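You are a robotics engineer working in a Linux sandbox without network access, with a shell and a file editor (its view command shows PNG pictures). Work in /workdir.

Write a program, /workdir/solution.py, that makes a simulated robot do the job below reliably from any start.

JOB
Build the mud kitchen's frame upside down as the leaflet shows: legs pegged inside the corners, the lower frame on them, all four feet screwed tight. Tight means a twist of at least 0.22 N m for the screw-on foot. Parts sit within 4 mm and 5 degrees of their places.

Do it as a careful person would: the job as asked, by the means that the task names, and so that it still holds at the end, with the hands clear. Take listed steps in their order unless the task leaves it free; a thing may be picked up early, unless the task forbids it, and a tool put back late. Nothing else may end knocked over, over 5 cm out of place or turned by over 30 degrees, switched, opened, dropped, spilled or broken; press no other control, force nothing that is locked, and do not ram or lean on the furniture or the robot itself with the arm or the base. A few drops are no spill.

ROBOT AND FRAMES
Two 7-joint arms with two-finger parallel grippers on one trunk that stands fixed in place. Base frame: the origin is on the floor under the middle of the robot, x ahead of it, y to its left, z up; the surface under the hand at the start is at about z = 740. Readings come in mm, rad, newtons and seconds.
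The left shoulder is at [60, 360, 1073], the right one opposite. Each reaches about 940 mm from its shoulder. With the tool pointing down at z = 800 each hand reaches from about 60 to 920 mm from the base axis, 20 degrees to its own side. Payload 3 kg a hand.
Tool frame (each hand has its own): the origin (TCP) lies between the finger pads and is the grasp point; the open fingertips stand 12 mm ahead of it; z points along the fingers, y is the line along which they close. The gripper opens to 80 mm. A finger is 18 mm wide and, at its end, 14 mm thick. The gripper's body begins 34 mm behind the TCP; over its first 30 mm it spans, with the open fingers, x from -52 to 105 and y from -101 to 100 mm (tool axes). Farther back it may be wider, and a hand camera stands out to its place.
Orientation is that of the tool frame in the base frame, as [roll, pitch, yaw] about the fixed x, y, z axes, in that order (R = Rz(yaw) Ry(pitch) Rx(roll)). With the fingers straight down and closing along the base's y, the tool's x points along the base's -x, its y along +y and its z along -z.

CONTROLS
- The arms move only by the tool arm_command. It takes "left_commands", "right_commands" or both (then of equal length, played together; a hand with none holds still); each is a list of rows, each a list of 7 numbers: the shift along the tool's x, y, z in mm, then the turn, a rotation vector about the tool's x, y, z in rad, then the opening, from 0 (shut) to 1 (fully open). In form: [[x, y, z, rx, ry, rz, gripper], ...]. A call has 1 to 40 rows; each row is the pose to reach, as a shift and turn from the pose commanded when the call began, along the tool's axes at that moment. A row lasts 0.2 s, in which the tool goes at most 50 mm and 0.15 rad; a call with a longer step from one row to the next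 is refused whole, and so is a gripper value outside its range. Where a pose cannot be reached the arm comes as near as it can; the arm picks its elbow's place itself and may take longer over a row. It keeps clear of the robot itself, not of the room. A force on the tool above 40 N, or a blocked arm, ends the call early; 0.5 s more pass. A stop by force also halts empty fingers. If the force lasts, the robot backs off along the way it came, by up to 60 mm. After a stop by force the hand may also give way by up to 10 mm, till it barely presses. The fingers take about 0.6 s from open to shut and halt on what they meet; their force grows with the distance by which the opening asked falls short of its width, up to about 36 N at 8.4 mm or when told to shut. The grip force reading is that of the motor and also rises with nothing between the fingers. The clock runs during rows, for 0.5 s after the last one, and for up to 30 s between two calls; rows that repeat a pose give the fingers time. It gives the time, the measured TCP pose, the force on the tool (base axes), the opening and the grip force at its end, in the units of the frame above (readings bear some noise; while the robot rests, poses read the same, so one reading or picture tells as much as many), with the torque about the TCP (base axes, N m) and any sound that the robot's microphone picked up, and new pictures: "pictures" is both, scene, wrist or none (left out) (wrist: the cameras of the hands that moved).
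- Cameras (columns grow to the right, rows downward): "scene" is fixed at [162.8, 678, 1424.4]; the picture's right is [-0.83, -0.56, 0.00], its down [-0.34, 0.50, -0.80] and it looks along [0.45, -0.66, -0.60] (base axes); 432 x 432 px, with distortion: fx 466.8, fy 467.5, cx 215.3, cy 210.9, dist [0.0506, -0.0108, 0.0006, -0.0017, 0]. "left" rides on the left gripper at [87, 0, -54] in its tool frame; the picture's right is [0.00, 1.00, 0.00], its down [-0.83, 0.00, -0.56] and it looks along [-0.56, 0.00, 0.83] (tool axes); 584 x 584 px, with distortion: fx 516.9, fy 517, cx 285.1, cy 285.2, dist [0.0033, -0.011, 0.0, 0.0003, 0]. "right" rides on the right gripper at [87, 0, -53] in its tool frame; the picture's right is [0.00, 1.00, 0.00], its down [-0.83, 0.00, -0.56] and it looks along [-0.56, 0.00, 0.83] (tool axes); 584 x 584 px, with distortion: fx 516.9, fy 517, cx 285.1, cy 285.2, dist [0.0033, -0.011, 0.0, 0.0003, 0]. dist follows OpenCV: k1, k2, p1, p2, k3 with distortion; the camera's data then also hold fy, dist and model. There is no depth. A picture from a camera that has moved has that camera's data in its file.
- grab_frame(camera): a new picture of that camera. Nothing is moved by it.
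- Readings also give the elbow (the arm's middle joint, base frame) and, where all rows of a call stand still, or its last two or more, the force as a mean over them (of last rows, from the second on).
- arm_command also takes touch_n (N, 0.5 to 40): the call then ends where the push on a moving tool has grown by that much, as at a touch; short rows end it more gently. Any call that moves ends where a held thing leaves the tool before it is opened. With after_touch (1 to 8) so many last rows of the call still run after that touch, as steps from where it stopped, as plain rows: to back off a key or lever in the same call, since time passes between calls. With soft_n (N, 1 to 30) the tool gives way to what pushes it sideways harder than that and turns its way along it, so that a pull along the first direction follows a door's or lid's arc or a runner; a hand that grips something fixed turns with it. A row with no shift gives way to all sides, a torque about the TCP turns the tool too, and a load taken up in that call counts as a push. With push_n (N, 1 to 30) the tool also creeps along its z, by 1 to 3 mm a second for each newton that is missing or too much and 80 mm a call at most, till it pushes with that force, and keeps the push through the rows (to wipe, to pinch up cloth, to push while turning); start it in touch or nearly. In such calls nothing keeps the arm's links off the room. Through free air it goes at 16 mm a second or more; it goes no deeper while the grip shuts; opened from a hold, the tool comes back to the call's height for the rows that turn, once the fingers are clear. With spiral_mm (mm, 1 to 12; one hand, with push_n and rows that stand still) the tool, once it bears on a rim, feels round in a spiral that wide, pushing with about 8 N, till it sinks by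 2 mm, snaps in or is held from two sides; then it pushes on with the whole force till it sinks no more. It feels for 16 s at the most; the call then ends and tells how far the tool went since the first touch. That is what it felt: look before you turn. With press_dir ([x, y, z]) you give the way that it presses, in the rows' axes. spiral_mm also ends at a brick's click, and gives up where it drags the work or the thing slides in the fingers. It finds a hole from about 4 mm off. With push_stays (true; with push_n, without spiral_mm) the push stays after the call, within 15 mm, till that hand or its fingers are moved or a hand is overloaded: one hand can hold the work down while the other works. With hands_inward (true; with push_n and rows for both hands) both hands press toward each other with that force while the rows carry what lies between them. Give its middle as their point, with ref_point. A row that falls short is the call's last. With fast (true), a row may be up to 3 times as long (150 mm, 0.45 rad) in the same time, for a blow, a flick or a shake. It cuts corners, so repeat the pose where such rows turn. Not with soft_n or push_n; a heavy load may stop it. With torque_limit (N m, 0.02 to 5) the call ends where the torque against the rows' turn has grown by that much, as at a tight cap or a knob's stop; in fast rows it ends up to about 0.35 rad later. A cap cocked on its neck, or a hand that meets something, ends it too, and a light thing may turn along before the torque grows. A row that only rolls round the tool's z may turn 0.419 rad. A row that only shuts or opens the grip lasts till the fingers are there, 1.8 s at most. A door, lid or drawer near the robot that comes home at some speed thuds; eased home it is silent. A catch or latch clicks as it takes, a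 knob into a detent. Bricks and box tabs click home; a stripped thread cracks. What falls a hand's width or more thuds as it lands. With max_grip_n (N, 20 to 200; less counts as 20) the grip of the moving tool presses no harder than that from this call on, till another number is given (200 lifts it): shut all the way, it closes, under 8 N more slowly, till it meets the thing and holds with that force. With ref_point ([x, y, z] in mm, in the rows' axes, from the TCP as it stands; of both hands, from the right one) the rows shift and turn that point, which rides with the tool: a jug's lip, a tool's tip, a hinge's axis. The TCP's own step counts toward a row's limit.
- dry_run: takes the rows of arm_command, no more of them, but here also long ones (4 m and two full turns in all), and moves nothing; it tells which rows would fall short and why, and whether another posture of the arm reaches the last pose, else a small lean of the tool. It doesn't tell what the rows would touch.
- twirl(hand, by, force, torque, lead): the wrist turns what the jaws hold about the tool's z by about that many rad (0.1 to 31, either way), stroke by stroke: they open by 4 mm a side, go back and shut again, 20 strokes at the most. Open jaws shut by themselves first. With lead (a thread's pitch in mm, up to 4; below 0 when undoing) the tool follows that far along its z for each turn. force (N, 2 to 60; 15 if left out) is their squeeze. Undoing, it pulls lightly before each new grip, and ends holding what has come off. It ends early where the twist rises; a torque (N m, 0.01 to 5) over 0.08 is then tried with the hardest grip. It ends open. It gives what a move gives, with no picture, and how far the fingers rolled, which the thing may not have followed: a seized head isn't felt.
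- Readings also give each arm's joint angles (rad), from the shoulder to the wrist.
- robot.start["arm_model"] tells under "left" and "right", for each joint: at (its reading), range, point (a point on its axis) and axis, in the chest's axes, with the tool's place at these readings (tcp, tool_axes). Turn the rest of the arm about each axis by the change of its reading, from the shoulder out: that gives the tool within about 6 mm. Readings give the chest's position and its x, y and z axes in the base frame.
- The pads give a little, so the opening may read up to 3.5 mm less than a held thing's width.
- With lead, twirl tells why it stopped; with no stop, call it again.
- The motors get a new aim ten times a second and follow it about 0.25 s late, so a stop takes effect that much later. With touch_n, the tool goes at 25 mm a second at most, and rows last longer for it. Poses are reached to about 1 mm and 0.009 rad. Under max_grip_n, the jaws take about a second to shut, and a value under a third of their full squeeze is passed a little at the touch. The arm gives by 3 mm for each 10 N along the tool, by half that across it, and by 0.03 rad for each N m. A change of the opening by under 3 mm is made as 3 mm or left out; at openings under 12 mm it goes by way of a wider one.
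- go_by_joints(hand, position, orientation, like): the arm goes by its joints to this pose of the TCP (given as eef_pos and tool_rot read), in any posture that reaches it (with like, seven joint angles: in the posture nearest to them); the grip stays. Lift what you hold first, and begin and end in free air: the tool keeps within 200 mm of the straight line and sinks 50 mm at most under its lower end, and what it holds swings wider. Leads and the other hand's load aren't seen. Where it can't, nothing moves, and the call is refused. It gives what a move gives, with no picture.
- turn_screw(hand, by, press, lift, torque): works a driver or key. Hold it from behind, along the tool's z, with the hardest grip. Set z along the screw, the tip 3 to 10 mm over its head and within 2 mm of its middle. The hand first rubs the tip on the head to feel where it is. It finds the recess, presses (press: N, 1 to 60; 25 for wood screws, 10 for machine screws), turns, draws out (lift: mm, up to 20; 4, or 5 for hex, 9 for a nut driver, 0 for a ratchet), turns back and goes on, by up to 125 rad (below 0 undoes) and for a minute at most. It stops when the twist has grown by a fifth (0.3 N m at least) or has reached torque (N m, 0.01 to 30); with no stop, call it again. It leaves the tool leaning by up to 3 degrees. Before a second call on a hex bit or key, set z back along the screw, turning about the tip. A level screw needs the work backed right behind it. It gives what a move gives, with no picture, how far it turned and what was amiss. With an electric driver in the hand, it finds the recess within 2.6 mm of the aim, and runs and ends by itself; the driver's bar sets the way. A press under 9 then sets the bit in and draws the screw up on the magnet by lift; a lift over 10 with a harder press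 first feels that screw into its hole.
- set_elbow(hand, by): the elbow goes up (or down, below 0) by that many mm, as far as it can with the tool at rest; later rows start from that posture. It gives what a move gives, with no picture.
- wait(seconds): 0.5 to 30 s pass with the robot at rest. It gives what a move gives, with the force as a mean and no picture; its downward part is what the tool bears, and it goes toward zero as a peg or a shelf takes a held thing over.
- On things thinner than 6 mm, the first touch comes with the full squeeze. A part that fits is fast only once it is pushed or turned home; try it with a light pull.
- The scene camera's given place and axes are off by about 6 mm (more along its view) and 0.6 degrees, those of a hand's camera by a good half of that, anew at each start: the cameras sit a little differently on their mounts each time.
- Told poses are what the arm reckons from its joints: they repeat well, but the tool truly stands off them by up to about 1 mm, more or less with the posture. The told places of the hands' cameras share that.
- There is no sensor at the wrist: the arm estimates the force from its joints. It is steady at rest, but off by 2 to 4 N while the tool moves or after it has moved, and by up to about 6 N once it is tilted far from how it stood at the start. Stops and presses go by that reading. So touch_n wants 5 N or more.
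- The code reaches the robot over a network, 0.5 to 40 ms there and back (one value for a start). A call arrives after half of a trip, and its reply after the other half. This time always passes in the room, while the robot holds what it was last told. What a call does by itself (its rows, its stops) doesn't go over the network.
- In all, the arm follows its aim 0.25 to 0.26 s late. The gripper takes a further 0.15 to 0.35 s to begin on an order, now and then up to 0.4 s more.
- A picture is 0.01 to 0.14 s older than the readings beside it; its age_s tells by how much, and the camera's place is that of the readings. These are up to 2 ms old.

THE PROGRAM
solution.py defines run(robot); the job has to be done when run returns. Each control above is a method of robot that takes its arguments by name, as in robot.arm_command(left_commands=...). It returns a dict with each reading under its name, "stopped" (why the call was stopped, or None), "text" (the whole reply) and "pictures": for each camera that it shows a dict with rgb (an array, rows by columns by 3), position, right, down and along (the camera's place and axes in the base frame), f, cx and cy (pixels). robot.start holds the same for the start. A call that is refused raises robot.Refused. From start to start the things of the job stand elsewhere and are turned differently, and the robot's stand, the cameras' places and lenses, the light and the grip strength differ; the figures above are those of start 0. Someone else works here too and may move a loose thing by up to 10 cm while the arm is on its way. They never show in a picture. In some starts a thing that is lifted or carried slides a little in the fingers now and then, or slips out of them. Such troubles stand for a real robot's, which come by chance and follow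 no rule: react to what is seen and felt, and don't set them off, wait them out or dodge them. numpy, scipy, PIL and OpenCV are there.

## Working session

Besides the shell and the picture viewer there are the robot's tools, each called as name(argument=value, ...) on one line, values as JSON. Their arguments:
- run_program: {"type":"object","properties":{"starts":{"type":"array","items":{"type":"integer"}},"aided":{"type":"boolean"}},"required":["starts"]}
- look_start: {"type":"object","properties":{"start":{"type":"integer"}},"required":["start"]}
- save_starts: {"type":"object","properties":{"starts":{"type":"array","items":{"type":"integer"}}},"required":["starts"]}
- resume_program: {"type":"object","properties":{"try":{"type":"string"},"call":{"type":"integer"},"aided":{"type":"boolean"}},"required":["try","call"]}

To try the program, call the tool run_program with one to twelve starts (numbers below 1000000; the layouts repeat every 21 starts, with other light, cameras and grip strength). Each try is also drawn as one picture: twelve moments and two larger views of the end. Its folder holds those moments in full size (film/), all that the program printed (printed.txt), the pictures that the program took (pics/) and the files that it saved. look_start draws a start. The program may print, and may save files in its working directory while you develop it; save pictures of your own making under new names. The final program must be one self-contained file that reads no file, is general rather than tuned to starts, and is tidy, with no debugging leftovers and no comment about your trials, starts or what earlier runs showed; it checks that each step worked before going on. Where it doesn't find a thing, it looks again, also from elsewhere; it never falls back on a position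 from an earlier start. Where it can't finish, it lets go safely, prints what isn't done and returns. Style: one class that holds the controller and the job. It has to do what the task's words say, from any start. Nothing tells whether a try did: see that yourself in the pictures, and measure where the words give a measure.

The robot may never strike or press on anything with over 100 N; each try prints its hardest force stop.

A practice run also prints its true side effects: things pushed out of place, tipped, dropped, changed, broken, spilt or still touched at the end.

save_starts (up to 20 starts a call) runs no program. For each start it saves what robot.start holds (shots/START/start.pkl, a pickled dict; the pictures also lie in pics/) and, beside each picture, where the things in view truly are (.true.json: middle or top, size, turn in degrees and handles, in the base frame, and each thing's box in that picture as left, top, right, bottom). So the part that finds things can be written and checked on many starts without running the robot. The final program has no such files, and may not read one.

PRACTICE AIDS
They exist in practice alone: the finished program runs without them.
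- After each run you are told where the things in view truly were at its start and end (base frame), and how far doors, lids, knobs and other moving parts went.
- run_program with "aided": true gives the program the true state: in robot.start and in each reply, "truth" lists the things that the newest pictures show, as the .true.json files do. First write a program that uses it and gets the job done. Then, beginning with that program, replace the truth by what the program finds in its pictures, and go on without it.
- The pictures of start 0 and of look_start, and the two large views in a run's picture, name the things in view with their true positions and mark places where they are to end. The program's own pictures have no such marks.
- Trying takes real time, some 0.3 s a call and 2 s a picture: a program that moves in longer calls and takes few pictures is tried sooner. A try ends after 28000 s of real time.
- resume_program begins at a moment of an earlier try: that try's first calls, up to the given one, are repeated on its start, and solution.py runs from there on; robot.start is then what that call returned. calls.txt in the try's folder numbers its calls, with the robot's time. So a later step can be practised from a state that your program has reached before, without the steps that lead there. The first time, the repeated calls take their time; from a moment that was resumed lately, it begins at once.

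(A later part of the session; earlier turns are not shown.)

run_program(starts=[1,2,3,4,6,7,8,9], aided=true)

```text
start 1: the program ran to its end; ended at 786 s after 502 calls; force stops 0; side effects: fr short0 is still touched; picture: runs/023_start1/film.png
truly, at the start (base frame, mm): upturned top frame middle [750.0, -12.0, 773.0], turned 0.0 degrees; pine leg middle [688.0, 146.0, 839.0], turned 56.0 degrees; red locking peg middle [570.0, 377.0, 751.0], turned -38.0 degrees; pine leg middle [783.0, -271.0, 839.0], turned -88.0 degrees; red locking peg middle [557.0, -210.0, 751.0], turned -25.0 degrees; pine leg middle [757.0, -197.0, 839.0], turned -36.0 degrees; red locking peg middle [652.0, -240.0, 751.0], turned -2.0 degrees; pine leg middle [716.0, 277.0, 839.0], turned -89.0 degrees; red locking peg middle [582.0, 250.0, 751.0], turned -20.0 degrees; long lower rail middle [943.0, 415.0, 749.0], turned -140.0 degrees; short lower rail middle [843.0, 170.0, 749.0], turned -2.0 degrees; long lower rail middle [700.0, -445.0, 749.0], turned -155.0 degrees; short lower rail middle [665.0, -322.0, 749.0], turned 1.0 degrees; screw-on foot middle [688.0, 346.0, 750.0], turned -96.0 degrees; screw-on foot middle [835.0, -191.0, 750.0], turned 105.0 degrees; screw-on foot middle [520.0, -109.0, 750.0], turned 148.0 degrees
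truly, at the end (base frame, mm): upturned top frame middle [600.0, 38.0, 773.0], turned 91.0 degrees; pine leg middle [691.0, 477.0, 839.0], turned 56.0 degrees; red locking peg middle [570.0, 377.0, 751.0], turned -38.0 degrees; pine leg middle [662.0, -390.0, 839.0], turned -87.0 degrees; red locking peg middle [557.0, -210.0, 751.0], turned -25.0 degrees; pine leg middle [810.0, -480.0, 839.0], turned -36.0 degrees; red locking peg middle [652.0, -240.0, 751.0], turned -2.0 degrees; pine leg middle [751.0, 537.0, 839.0], turned -89.0 degrees; red locking peg middle [569.0, 523.0, 751.0], turned -6.0 degrees; long lower rail middle [840.0, 448.0, 749.0], turned -110.0 degrees; short lower rail middle [842.0, 171.0, 780.0], turned -1.0 degrees; long lower rail middle [700.0, -445.0, 749.0], turned -155.0 degrees; short lower rail middle [665.0, -322.0, 749.0], turned 1.0 degrees; screw-on foot middle [688.0, 346.0, 750.0], turned -96.0 degrees; screw-on foot middle [721.0, -539.0, 750.0], turned 105.0 degrees; screw-on foot middle [573.0, -419.0, 750.0], turned 119.0 degrees
setback: the short rail sits badly in the fingers
setback: the short rail sits badly in the fingers
setback: the short rail sits badly in the fingers
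setback: the short rail sits badly in the fingers
setback: the short rail sits badly in the fingers
setback: the short rail sits badly in the fingers
setback: the short rail sits badly in the fingers
seated 0 clock 786 real 907

start 2: the program ran to its end; ended at 1344 s after 849 calls; force stops 0; side effects: none; picture: runs/023_start2/film.png
truly, at the start (base frame, mm): upturned top frame middle [630.0, 76.0, 773.0], turned 171.0 degrees; pine leg middle [655.0, 365.0, 839.0], turned -15.0 degrees; red locking peg middle [459.0, 305.0, 751.0], turned -17.0 degrees; pine leg middle [462.0, -109.0, 839.0], turned 154.0 degrees; red locking peg middle [449.0, -258.0, 751.0], turned -10.0 degrees; pine leg middle [520.0, -136.0, 839.0], turned 134.0 degrees; red locking peg middle [607.0, -245.0, 751.0], turned -40.0 degrees; pine leg middle [781.0, 315.0, 839.0], turned -150.0 degrees; red locking peg middle [526.0, 310.0, 751.0], turned -8.0 degrees; long lower rail middle [671.0, 522.0, 749.0], turned 6.0 degrees; short lower rail middle [544.0, 437.0, 749.0], turned 8.0 degrees; long lower rail middle [643.0, -479.0, 749.0], turned -27.0 degrees; short lower rail middle [594.0, -344.0, 749.0], turned -6.0 degrees; screw-on foot middle [600.0, 282.0, 750.0], turned -153.0 degrees; screw-on foot middle [610.0, -158.0, 750.0], turned 178.0 degrees; screw-on foot middle [800.0, -115.0, 750.0], turned 101.0 degrees
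truly, at the end (base frame, mm): upturned top frame middle [623.0, 82.0, 773.0], turned 87.0 degrees; pine leg middle [541.0, 234.0, 849.0], turned -92.0 degrees; red locking peg middle [543.0, 252.0, 780.0], turned -4.0 degrees; pine leg middle [528.0, -62.0, 849.0], turned 87.0 degrees; red locking peg middle [527.0, -80.0, 780.0], turned 168.0 degrees; red locking peg middle [704.0, -88.0, 780.0], turned 168.0 degrees; pine leg middle [718.0, 226.0, 849.0], turned 87.0 degrees; red locking peg middle [719.0, 244.0, 780.0], turned 6.0 degrees; long lower rail middle [690.0, 526.0, 755.0], turned 1.0 degrees; short lower rail middle [544.0, 437.0, 749.0], turned 8.0 degrees; short lower rail middle [594.0, -344.0, 749.0], turned -6.0 degrees; screw-on foot middle [570.0, 598.0, 750.0], turned -152.0 degrees; screw-on foot middle [692.0, -241.0, 750.0], turned 179.0 degrees; screw-on foot middle [810.0, -241.0, 750.0], turned 97.0 degrees; screw-on foot middle [722.0, 404.0, 750.0], turned -168.0 degrees
setback: the peg doesn't find its hole
setback: the long rail isn't where it was
setback: the long rail isn't between the fingers as it should be
setback: a long rail is missing
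setback: a long rail is missing
setback: a long rail is missing
setback: no long rail can be taken
seated 9 clock 1344 real 1319

start 3: the program ran to its end; ended at 1997 s after 1259 calls; force stops 0; side effects: fr foot3 on the floor; picture: runs/023_start3/film.png
truly, at the start (base frame, mm): upturned top frame middle [667.0, -97.0, 773.0], turned -139.0 degrees; pine leg middle [943.0, 193.0, 839.0], turned -121.0 degrees; red locking peg middle [460.0, 191.0, 751.0], turned -8.0 degrees; pine leg middle [675.0, -410.0, 839.0], turned 164.0 degrees; red locking peg middle [461.0, -414.0, 751.0], turned -30.0 degrees; pine leg middle [523.0, -541.0, 839.0], turned 28.0 degrees; red locking peg middle [545.0, -369.0, 751.0], turned 9.0 degrees; pine leg middle [805.0, 165.0, 839.0], turned -108.0 degrees; red locking peg middle [519.0, 189.0, 751.0], turned 2.0 degrees; long lower rail middle [625.0, 327.0, 749.0], turned -1.0 degrees; short lower rail middle [601.0, 272.0, 749.0], turned 2.0 degrees; long lower rail middle [691.0, -641.0, 749.0], turned 171.0 degrees; short lower rail middle [608.0, -463.0, 749.0], turned 0.0 degrees; screw-on foot middle [815.0, 264.0, 750.0], turned 16.0 degrees; screw-on foot middle [889.0, -349.0, 750.0], turned 176.0 degrees; screw-on foot middle [764.0, -535.0, 750.0], turned -131.0 degrees
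truly, at the end (base frame, mm): upturned top frame middle [570.0, -97.0, 773.0], turned -104.0 degrees; pine leg middle [690.0, 26.0, 850.0], turned -104.0 degrees; red locking peg middle [522.0, 86.0, 780.0], turned 158.0 degrees; pine leg middle [621.0, -261.0, 850.0], turned -105.0 degrees; red locking peg middle [445.0, -238.0, 780.0], turned -4.0 degrees; pine leg middle [450.0, -220.0, 850.0], turned 75.0 degrees; red locking peg middle [618.0, -279.0, 780.0], turned 158.0 degrees; pine leg middle [519.0, 69.0, 850.0], turned -104.0 degrees; red locking peg middle [695.0, 44.0, 780.0], turned 158.0 degrees; long lower rail middle [484.0, -75.0, 929.0], turned -103.0 degrees; short lower rail middle [604.0, 48.0, 929.0], turned -14.0 degrees; long lower rail middle [655.0, -117.0, 929.0], turned -103.0 degrees; short lower rail middle [535.0, -240.0, 929.0], turned -14.0 degrees; screw-on foot middle [450.0, -220.0, 948.0], turned 87.0 degrees; screw-on foot middle [621.0, -261.0, 948.0], turned 55.0 degrees
setback: the left hand didn't get through
setback: the frame isn't where it was
setback: a foot is missing
setback: a foot is missing
setback: a foot is missing
setback: a foot is missing
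setback: a foot is missing
seated 15 clock 1996 real 2259

start 4: the program ran to its end; ended at 1993 s after 1201 calls; force stops 0; side effects: none; picture: runs/023_start4/film.png
truly, at the start (base frame, mm): upturned top frame middle [563.0, -59.0, 773.0], turned -179.0 degrees; pine leg middle [530.0, 508.0, 839.0], turned 82.0 degrees; red locking peg middle [433.0, 229.0, 751.0], turned -21.0 degrees; pine leg middle [798.0, -117.0, 839.0], turned -15.0 degrees; red locking peg middle [423.0, -268.0, 751.0], turned -34.0 degrees; pine leg middle [725.0, -321.0, 839.0], turned -155.0 degrees; red locking peg middle [510.0, -248.0, 751.0], turned -20.0 degrees; pine leg middle [527.0, 365.0, 839.0], turned -141.0 degrees; red locking peg middle [504.0, 274.0, 751.0], turned -16.0 degrees; long lower rail middle [650.0, 465.0, 749.0], turned -87.0 degrees; short lower rail middle [697.0, 171.0, 749.0], turned 35.0 degrees; long lower rail middle [603.0, -514.0, 749.0], turned 147.0 degrees; short lower rail middle [519.0, -378.0, 749.0], turned 0.0 degrees; screw-on foot middle [495.0, 194.0, 750.0], turned 18.0 degrees; screw-on foot middle [726.0, -250.0, 750.0], turned -27.0 degrees; screw-on foot middle [624.0, -277.0, 750.0], turned -174.0 degrees
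truly, at the end (base frame, mm): upturned top frame middle [675.0, 76.0, 773.0], turned -100.0 degrees; pine leg middle [613.0, 237.0, 850.0], turned 78.0 degrees; red locking peg middle [617.0, 258.0, 780.0], turned 161.0 degrees; pine leg middle [737.0, -86.0, 850.0], turned 79.0 degrees; red locking peg middle [559.0, -73.0, 780.0], turned 162.0 degrees; pine leg middle [562.0, -56.0, 850.0], turned -102.0 degrees; red locking peg middle [733.0, -104.0, 780.0], turned 162.0 degrees; pine leg middle [788.0, 206.0, 850.0], turned 79.0 degrees; red locking peg middle [791.0, 224.0, 780.0], turned -2.0 degrees; long lower rail middle [762.0, 61.0, 929.0], turned -100.0 degrees; short lower rail middle [700.0, 222.0, 929.0], turned 170.0 degrees; long lower rail middle [587.0, 90.0, 929.0], turned -100.0 degrees; short lower rail middle [649.0, -70.0, 929.0], turned -10.0 degrees; screw-on foot middle [788.0, 207.0, 948.0], turned 142.0 degrees; screw-on foot middle [737.0, -86.0, 948.0], turned -162.0 degrees; screw-on foot middle [613.0, 237.0, 948.0], turned 141.0 degrees
setback: the short rail sits badly in the fingers
setback: the short rail sits badly in the fingers
setback: the foot doesn't catch on its stud
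setback: the foot doesn't catch on its stud
setback: the foot doesn't catch on its stud
seated 16 clock 1993 real 3080

start 6: the program ran to its end; ended at 1443 s after 765 calls; force stops 0; side effects: none; picture: runs/023_start6/film.png
truly, at the start (base frame, mm): upturned top frame middle [655.0, 34.0, 773.0], turned 76.0 degrees; pine leg middle [868.0, 204.0, 839.0], turned -38.0 degrees; red locking peg middle [505.0, 335.0, 751.0], turned -19.0 degrees; pine leg middle [890.0, -161.0, 839.0], turned -77.0 degrees; red locking peg middle [533.0, -234.0, 751.0], turned -29.0 degrees; pine leg middle [680.0, -409.0, 839.0], turned -165.0 degrees; red locking peg middle [655.0, -248.0, 751.0], turned -18.0 degrees; pine leg middle [691.0, 348.0, 839.0], turned -96.0 degrees; red locking peg middle [569.0, 338.0, 751.0], turned -25.0 degrees; long lower rail middle [710.0, 526.0, 749.0], turned -12.0 degrees; short lower rail middle [599.0, 419.0, 749.0], turned -2.0 degrees; long lower rail middle [829.0, -389.0, 749.0], turned -75.0 degrees; short lower rail middle [609.0, -338.0, 749.0], turned -5.0 degrees; screw-on foot middle [764.0, 302.0, 750.0], turned -76.0 degrees; screw-on foot middle [859.0, 41.0, 750.0], turned -83.0 degrees; screw-on foot middle [720.0, -239.0, 750.0], turned 61.0 degrees
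truly, at the end (base frame, mm): upturned top frame middle [602.0, 80.0, 773.0], turned 90.0 degrees; pine leg middle [689.0, 229.0, 849.0], turned -92.0 degrees; red locking peg middle [513.0, 246.0, 780.0], turned 9.0 degrees; pine leg middle [691.0, -68.0, 850.0], turned -92.0 degrees; red locking peg middle [514.0, -87.0, 780.0], turned 9.0 degrees; pine leg middle [515.0, -69.0, 849.0], turned -90.0 degrees; red locking peg middle [692.0, -87.0, 780.0], turned 173.0 degrees; pine leg middle [513.0, 228.0, 850.0], turned -92.0 degrees; red locking peg middle [689.0, 247.0, 780.0], turned 171.0 degrees; long lower rail middle [514.0, 81.0, 929.0], turned -90.0 degrees; short lower rail middle [601.0, 229.0, 929.0], turned 0.0 degrees; long lower rail middle [690.0, 80.0, 929.0], turned 90.0 degrees; short lower rail middle [603.0, -68.0, 929.0], turned 0.0 degrees; screw-on foot middle [512.0, 228.0, 948.0], turned -36.0 degrees; screw-on foot middle [515.0, -69.0, 948.0], turned 55.0 degrees; screw-on foot middle [691.0, -68.0, 948.0], turned -110.0 degrees
setback: the frame isn't between the fingers as it should be
setback: the right hand didn't get a view
seated 16 clock 1443 real 2271

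start 7: the program ran to its end; ended at 1877 s after 999 calls; force stops 0; side effects: none; picture: runs/023_start7/film.png
truly, at the start (base frame, mm): upturned top frame middle [615.0, 69.0, 773.0], turned 11.0 degrees; pine leg middle [568.0, 313.0, 839.0], turned -43.0 degrees; red locking peg middle [393.0, 309.0, 751.0], turned -17.0 degrees; pine leg middle [747.0, -135.0, 839.0], turned -1.0 degrees; red locking peg middle [550.0, -214.0, 751.0], turned -19.0 degrees; pine leg middle [611.0, -162.0, 839.0], turned -148.0 degrees; red locking peg middle [437.0, -254.0, 751.0], turned 11.0 degrees; pine leg middle [655.0, 292.0, 839.0], turned 3.0 degrees; red locking peg middle [441.0, 294.0, 751.0], turned -21.0 degrees; long lower rail middle [608.0, 566.0, 749.0], turned 1.0 degrees; short lower rail middle [516.0, 449.0, 749.0], turned 0.0 degrees; long lower rail middle [580.0, -485.0, 749.0], turned 29.0 degrees; short lower rail middle [588.0, -343.0, 749.0], turned 9.0 degrees; screw-on foot middle [788.0, 309.0, 750.0], turned 62.0 degrees; screw-on foot middle [851.0, -178.0, 750.0], turned 90.0 degrees; screw-on foot middle [459.0, -142.0, 750.0], turned 77.0 degrees
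truly, at the end (base frame, mm): upturned top frame middle [597.0, 19.0, 773.0], turned 70.0 degrees; pine leg middle [566.0, 189.0, 850.0], turned 68.0 degrees; red locking peg middle [572.0, 205.0, 780.0], turned 150.0 degrees; pine leg middle [628.0, -151.0, 850.0], turned 68.0 degrees; red locking peg middle [622.0, -168.0, 780.0], turned 151.0 degrees; pine leg middle [463.0, -90.0, 850.0], turned -111.0 degrees; red locking peg middle [456.0, -109.0, 780.0], turned 151.0 degrees; pine leg middle [731.0, 127.0, 849.0], turned -110.0 degrees; red locking peg middle [738.0, 144.0, 780.0], turned 149.0 degrees; long lower rail middle [513.0, 49.0, 929.0], turned -110.0 degrees; short lower rail middle [648.0, 157.0, 929.0], turned -20.0 degrees; long lower rail middle [679.0, -13.0, 929.0], turned 70.0 degrees; short lower rail middle [545.0, -120.0, 929.0], turned -20.0 degrees; screw-on foot middle [731.0, 127.0, 953.0], turned -99.0 degrees; screw-on foot middle [628.0, -151.0, 948.0], turned -79.0 degrees; screw-on foot middle [463.0, -90.0, 948.0], turned -130.0 degrees
setback: the foot doesn't catch on its stud
setback: the foot doesn't catch on its stud
seated 16 clock 1877 real 2712

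start 8: the program ran to its end; ended at 2072 s after 1409 calls; force stops 0; side effects: fr foot0 is still touched; picture: runs/023_start8/film.png
truly, at the start (base frame, mm): upturned top frame middle [634.0, 13.0, 773.0], turned -86.0 degrees; pine leg middle [772.0, 344.0, 839.0], turned -129.0 degrees; red locking peg middle [454.0, 268.0, 751.0], turned -9.0 degrees; pine leg middle [762.0, -336.0, 839.0], turned 60.0 degrees; red locking peg middle [471.0, -271.0, 751.0], turned -24.0 degrees; pine leg middle [633.0, -283.0, 839.0], turned 38.0 degrees; red locking peg middle [577.0, -238.0, 751.0], turned -23.0 degrees; pine leg middle [643.0, 247.0, 839.0], turned -76.0 degrees; red locking peg middle [519.0, 266.0, 751.0], turned 1.0 degrees; long lower rail middle [674.0, 461.0, 749.0], turned -174.0 degrees; short lower rail middle [546.0, 378.0, 749.0], turned -8.0 degrees; long lower rail middle [685.0, -431.0, 749.0], turned 4.0 degrees; short lower rail middle [557.0, -368.0, 749.0], turned -4.0 degrees; screw-on foot middle [769.0, 270.0, 750.0], turned 68.0 degrees; screw-on foot middle [793.0, -267.0, 750.0], turned -166.0 degrees; screw-on foot middle [657.0, -534.0, 750.0], turned -56.0 degrees
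truly, at the end (base frame, mm): upturned top frame middle [599.0, -3.0, 773.0], turned -100.0 degrees; pine leg middle [713.0, 128.0, 850.0], turned 80.0 degrees; red locking peg middle [541.0, 177.0, 780.0], turned 0.0 degrees; pine leg middle [660.0, -165.0, 850.0], turned 78.0 degrees; red locking peg middle [483.0, -151.0, 780.0], turned -2.0 degrees; red locking peg middle [657.0, -182.0, 780.0], turned 0.0 degrees; pine leg middle [538.0, 159.0, 850.0], turned -100.0 degrees; red locking peg middle [715.0, 146.0, 780.0], turned 162.0 degrees; long lower rail middle [511.0, 12.0, 929.0], turned -100.0 degrees; short lower rail middle [626.0, 143.0, 929.0], turned -10.0 degrees; long lower rail middle [687.0, -18.0, 929.0], turned -100.0 degrees; short lower rail middle [573.0, -149.0, 929.0], turned -10.0 degrees; screw-on foot middle [715.0, 129.0, 984.0], turned 150.0 degrees; screw-on foot middle [538.0, 159.0, 948.0], turned -90.0 degrees; leaflet middle [1008.0, 17.0, 873.0], turned -89.0 degrees
setback: the peg isn't between the fingers as it should be
setback: the foot doesn't catch on its stud
setback: the foot doesn't catch on its stud
setback: the foot doesn't catch on its stud
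setback: the foot doesn't catch on its stud
setback: the foot doesn't catch on its stud
setback: the foot doesn't catch on its stud
seated 15 clock 2072 real 2919

start 9: the program ran to its end; ended at 1538 s after 873 calls; force stops 0; side effects: none; picture: runs/023_start9/film.png
truly, at the start (base frame, mm): upturned top frame middle [569.0, -3.0, 773.0], turned -91.0 degrees; pine leg middle [835.0, 254.0, 839.0], turned 59.0 degrees; red locking peg middle [422.0, 313.0, 751.0], turned -39.0 degrees; pine leg middle [728.0, 1.0, 839.0], turned 141.0 degrees; red locking peg middle [414.0, -252.0, 751.0], turned -27.0 degrees; pine leg middle [617.0, -526.0, 839.0], turned 179.0 degrees; red locking peg middle [491.0, -245.0, 751.0], turned 16.0 degrees; pine leg middle [627.0, 248.0, 839.0], turned -109.0 degrees; red locking peg middle [489.0, 261.0, 751.0], turned -15.0 degrees; long lower rail middle [687.0, 389.0, 749.0], turned -18.0 degrees; long lower rail middle [706.0, -441.0, 749.0], turned 4.0 degrees; short lower rail middle [495.0, -365.0, 749.0], turned -5.0 degrees; screw-on foot middle [765.0, 258.0, 750.0], turned 90.0 degrees; screw-on foot middle [407.0, -142.0, 750.0], turned 108.0 degrees; screw-on foot middle [720.0, -240.0, 750.0], turned 40.0 degrees; screw-on foot middle [404.0, 165.0, 750.0], turned 144.0 degrees
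truly, at the end (base frame, mm): upturned top frame middle [567.0, -6.0, 773.0], turned -91.0 degrees; pine leg middle [658.0, 140.0, 850.0], turned 89.0 degrees; red locking peg middle [482.0, 161.0, 780.0], turned 8.0 degrees; pine leg middle [653.0, -156.0, 850.0], turned 88.0 degrees; red locking peg middle [476.0, -172.0, 780.0], turned 8.0 degrees; pine leg middle [477.0, -153.0, 850.0], turned -92.0 degrees; red locking peg middle [653.0, -174.0, 780.0], turned 8.0 degrees; red locking peg middle [658.0, 159.0, 780.0], turned 170.0 degrees; short lower rail middle [569.0, 142.0, 929.0], turned 179.0 degrees; long lower rail middle [655.0, -8.0, 929.0], turned -91.0 degrees; short lower rail middle [565.0, -155.0, 929.0], turned -1.0 degrees; screw-on foot middle [658.0, 140.0, 948.0], turned 171.0 degrees; screw-on foot middle [653.0, -156.0, 948.0], turned -155.0 degrees
setback: the leg isn't between the fingers as it should be
setback: the foot doesn't catch on its stud
seated 16 clock 1538 real 2175
```

```bash
cd /workdir; for s in 1 2 3 4 6 7 8 9; do echo "== $s"; grep -E "SETBACK|SOUND" runs/023_start$s/log.txt | sed 's/.*SOUND/SOUND/' | cut -c1-150 | head -7; grep -E "STOP" runs/023_start$s/log.txt | grep -vE "changed by as|twist at the wrist|torque against" | sed 's/F\[.*STOP/STOP/' | cut -c1-190 | head -5; done
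```

```text
== 1
SETBACK 196 the short rail sits badly in the fingers relocate>pick>pick>check_load
SETBACK 247 the short rail sits badly in the fingers relocate>pick>pick>check_load
SETBACK 298 the short rail sits badly in the fingers relocate>pick>pick>check_load
SETBACK 349 the short rail sits badly in the fingers relocate>pick>pick>check_load
SETBACK 400 the short rail sits badly in the fingers relocate>pick>pick>check_load
SETBACK 451 the short rail sits badly in the fingers relocate>pick>pick>check_load
SETBACK 502 the short rail sits badly in the fingers relocate>pick>pick>check_load
== 2
SETBACK 285 the peg doesn't find its hole fit_next>fit_peg
SETBACK 440 the long rail isn't where it was fit_next>pick>pick>recheck
SETBACK 487 the long rail isn't between the fingers as it should be fit_next>fit_rail>bring>go>check_grip
SETBACK 589 a long rail is missing fit_next
SETBACK 687 a long rail is missing fit_next
SETBACK 785 a long rail is missing fit_next
SETBACK 849 no long rail can be taken fit_next
 #487 687s go<bring l n17 p[758.5, 531.4, 920.9] STOP row 4 (left hand): the held thing left the tool; the commanded pose is now the measured one 
== 3
SETBACK 260 the left hand didn't get through fit_next>fit_peg>bring>go
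SETBACK 363 the frame isn't where it was fit_next>inspect>inspect>see_frame
SOUND [('heard', 'thud, thud')]
SETBACK 867 a foot is missing fit_next
SETBACK 965 a foot is missing fit_next
SETBACK 1063 a foot is missing fit_next
SETBACK 1161 a foot is missing fit_next
 #696 1061s roll<fit_foot l n13 p[519.2, 68.4, 961.5] STOP row 6 (left hand): the torque grew by the amount asked; the commanded pose is now the measured one 
 #699 1066s tighten<fit_foot l n0 p[519.1, 68.4, 961.6] STOP the jaws are shut, and hold nothing 
 #761 1171s roll<fit_foot l n13 p[689.3, 25.6, 953.6] STOP row 7 (left hand): the torque grew by the amount asked; the commanded pose is now the measured one 
== 4
SETBACK 58 the short rail sits badly in the fingers relocate>pick>pick>check_load
SETBACK 109 the short rail sits badly in the fingers relocate>pick>pick>check_load
SETBACK 650 the foot doesn't catch on its stud fit_next>fit_foot
SETBACK 795 the foot doesn't catch on its stud fit_next>fit_foot
SETBACK 1074 the foot doesn't catch on its stud fit_next>fit_foot
 #901 1308s roll<fit_foot r n13 p[736.1, -84.5, 956.5] STOP row 13 (right hand): the torque grew by the amount asked; the commanded pose is now the measured one 
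 #963 1474s roll<fit_foot l n13 p[793.4, 205.3, 957.6] STOP row 3 (left hand): the torque grew by the amount asked; the commanded pose is now the measured one 
 #1160 1849s roll<fit_foot l n13 p[614.2, 236.6, 956.3] STOP row 6 (left hand): the torque grew by the amount asked; the commanded pose is now the measured one 
== 6
SETBACK 86 the frame isn't between the fingers as it should be relocate>pick>pick>check_load>check_grip
SETBACK 327 the right hand didn't get a view fit_next>look_at
 #86 145s pick<pick l n3 p[655.3, 37.8, 824.5] STOP row 3 (left hand): the held thing left the tool; the commanded pose is now the measured one 
 #537 791s roll<fit_foot l n13 p[688.8, 227.5, 955.1] STOP row 3 (left hand): the torque grew by the amount asked; the commanded pose is now the measured one 
 #587 945s roll<fit_foot r n13 p[512.1, -69.7, 956.4] STOP row 2 (right hand): the torque grew by the amount asked; the commanded pose is now the measured one 
 #721 1248s roll<fit_foot r n13 p[691.1, -68.1, 957.4] STOP row 5 (right hand): the torque grew by the amount asked; the commanded pose is now the measured one 
== 7
SETBACK 524 the foot doesn't catch on its stud fit_next>fit_foot
SETBACK 669 the foot doesn't catch on its stud fit_next>fit_foot
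 #445 653s roll<fit_foot r n13 p[632.1, -149.9, 960.6] STOP row 3 (right hand): the torque grew by the amount asked; the commanded pose is now the measured one 
 #765 1213s roll<fit_foot l n13 p[730.9, 125.5, 953.8] STOP row 3 (left hand): the torque grew by the amount asked; the commanded pose is now the measured one 
 #859 1580s roll<fit_foot r n13 p[463.6, -88.4, 954.5] STOP row 5 (right hand): the torque grew by the amount asked; the commanded pose is now the measured one 
 #959 1795s roll<fit_foot l n13 p[566.9, 188.1, 951.3] STOP row 10 (left hand): the torque grew by the amount asked; the commanded pose is now the measured one 
== 8
SETBACK 213 the peg isn't between the fingers as it should be fit_next>pick>pick>check_grip
SETBACK 609 the foot doesn't catch on its stud fit_next>fit_foot
SETBACK 863 the foot doesn't catch on its stud fit_next>fit_foot
SETBACK 974 the foot doesn't catch on its stud fit_next>fit_foot
SETBACK 1119 the foot doesn't catch on its stud fit_next>fit_foot
SETBACK 1264 the foot doesn't catch on its stud fit_next>fit_foot
SETBACK 1409 the foot doesn't catch on its stud fit_next>fit_foot
 #498 718s roll<fit_foot r n13 p[485.5, -129.8, 956.6] STOP row 5 (right hand): the torque grew by the amount asked; the commanded pose is now the measured one 
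 #692 1056s roll<fit_foot r n13 p[662.5, -160.4, 958.2] STOP row 7 (right hand): the torque grew by the amount asked; the commanded pose is now the measured one 
== 9
SETBACK 104 the leg isn't between the fingers as it should be relocate>pick>pick>check_load>check_grip
SETBACK 732 the foot doesn't catch on its stud fit_next>fit_foot
 #104 182s pick<pick l n3 p[624.9, 247.7, 938.9] STOP row 3 (left hand): the held thing left the tool; the commanded pose is now the measured one 
 #487 718s roll<fit_foot r n13 p[654.7, -156.5, 958.1] STOP row 3 (right hand): the torque grew by the amount asked; the commanded pose is now the measured one 
 #522 898s roll<fit_foot r n13 p[477.8, -152.7, 957.6] STOP row 13 (right hand): the torque grew by the amount asked; the commanded pose is now the measured one 
 #623 1163s roll<fit_foot l n13 p[659.0, 139.6, 951.3] STOP row 13 (left hand): the torque grew by the amount asked; the commanded pose is now the measured one 
 #833 1460s roll<fit_foot l n13 p[481.8, 142.0, 951.7] STOP row 13 (left hand): the torque grew by the amount asked; the commanded pose is now the measured one 
```

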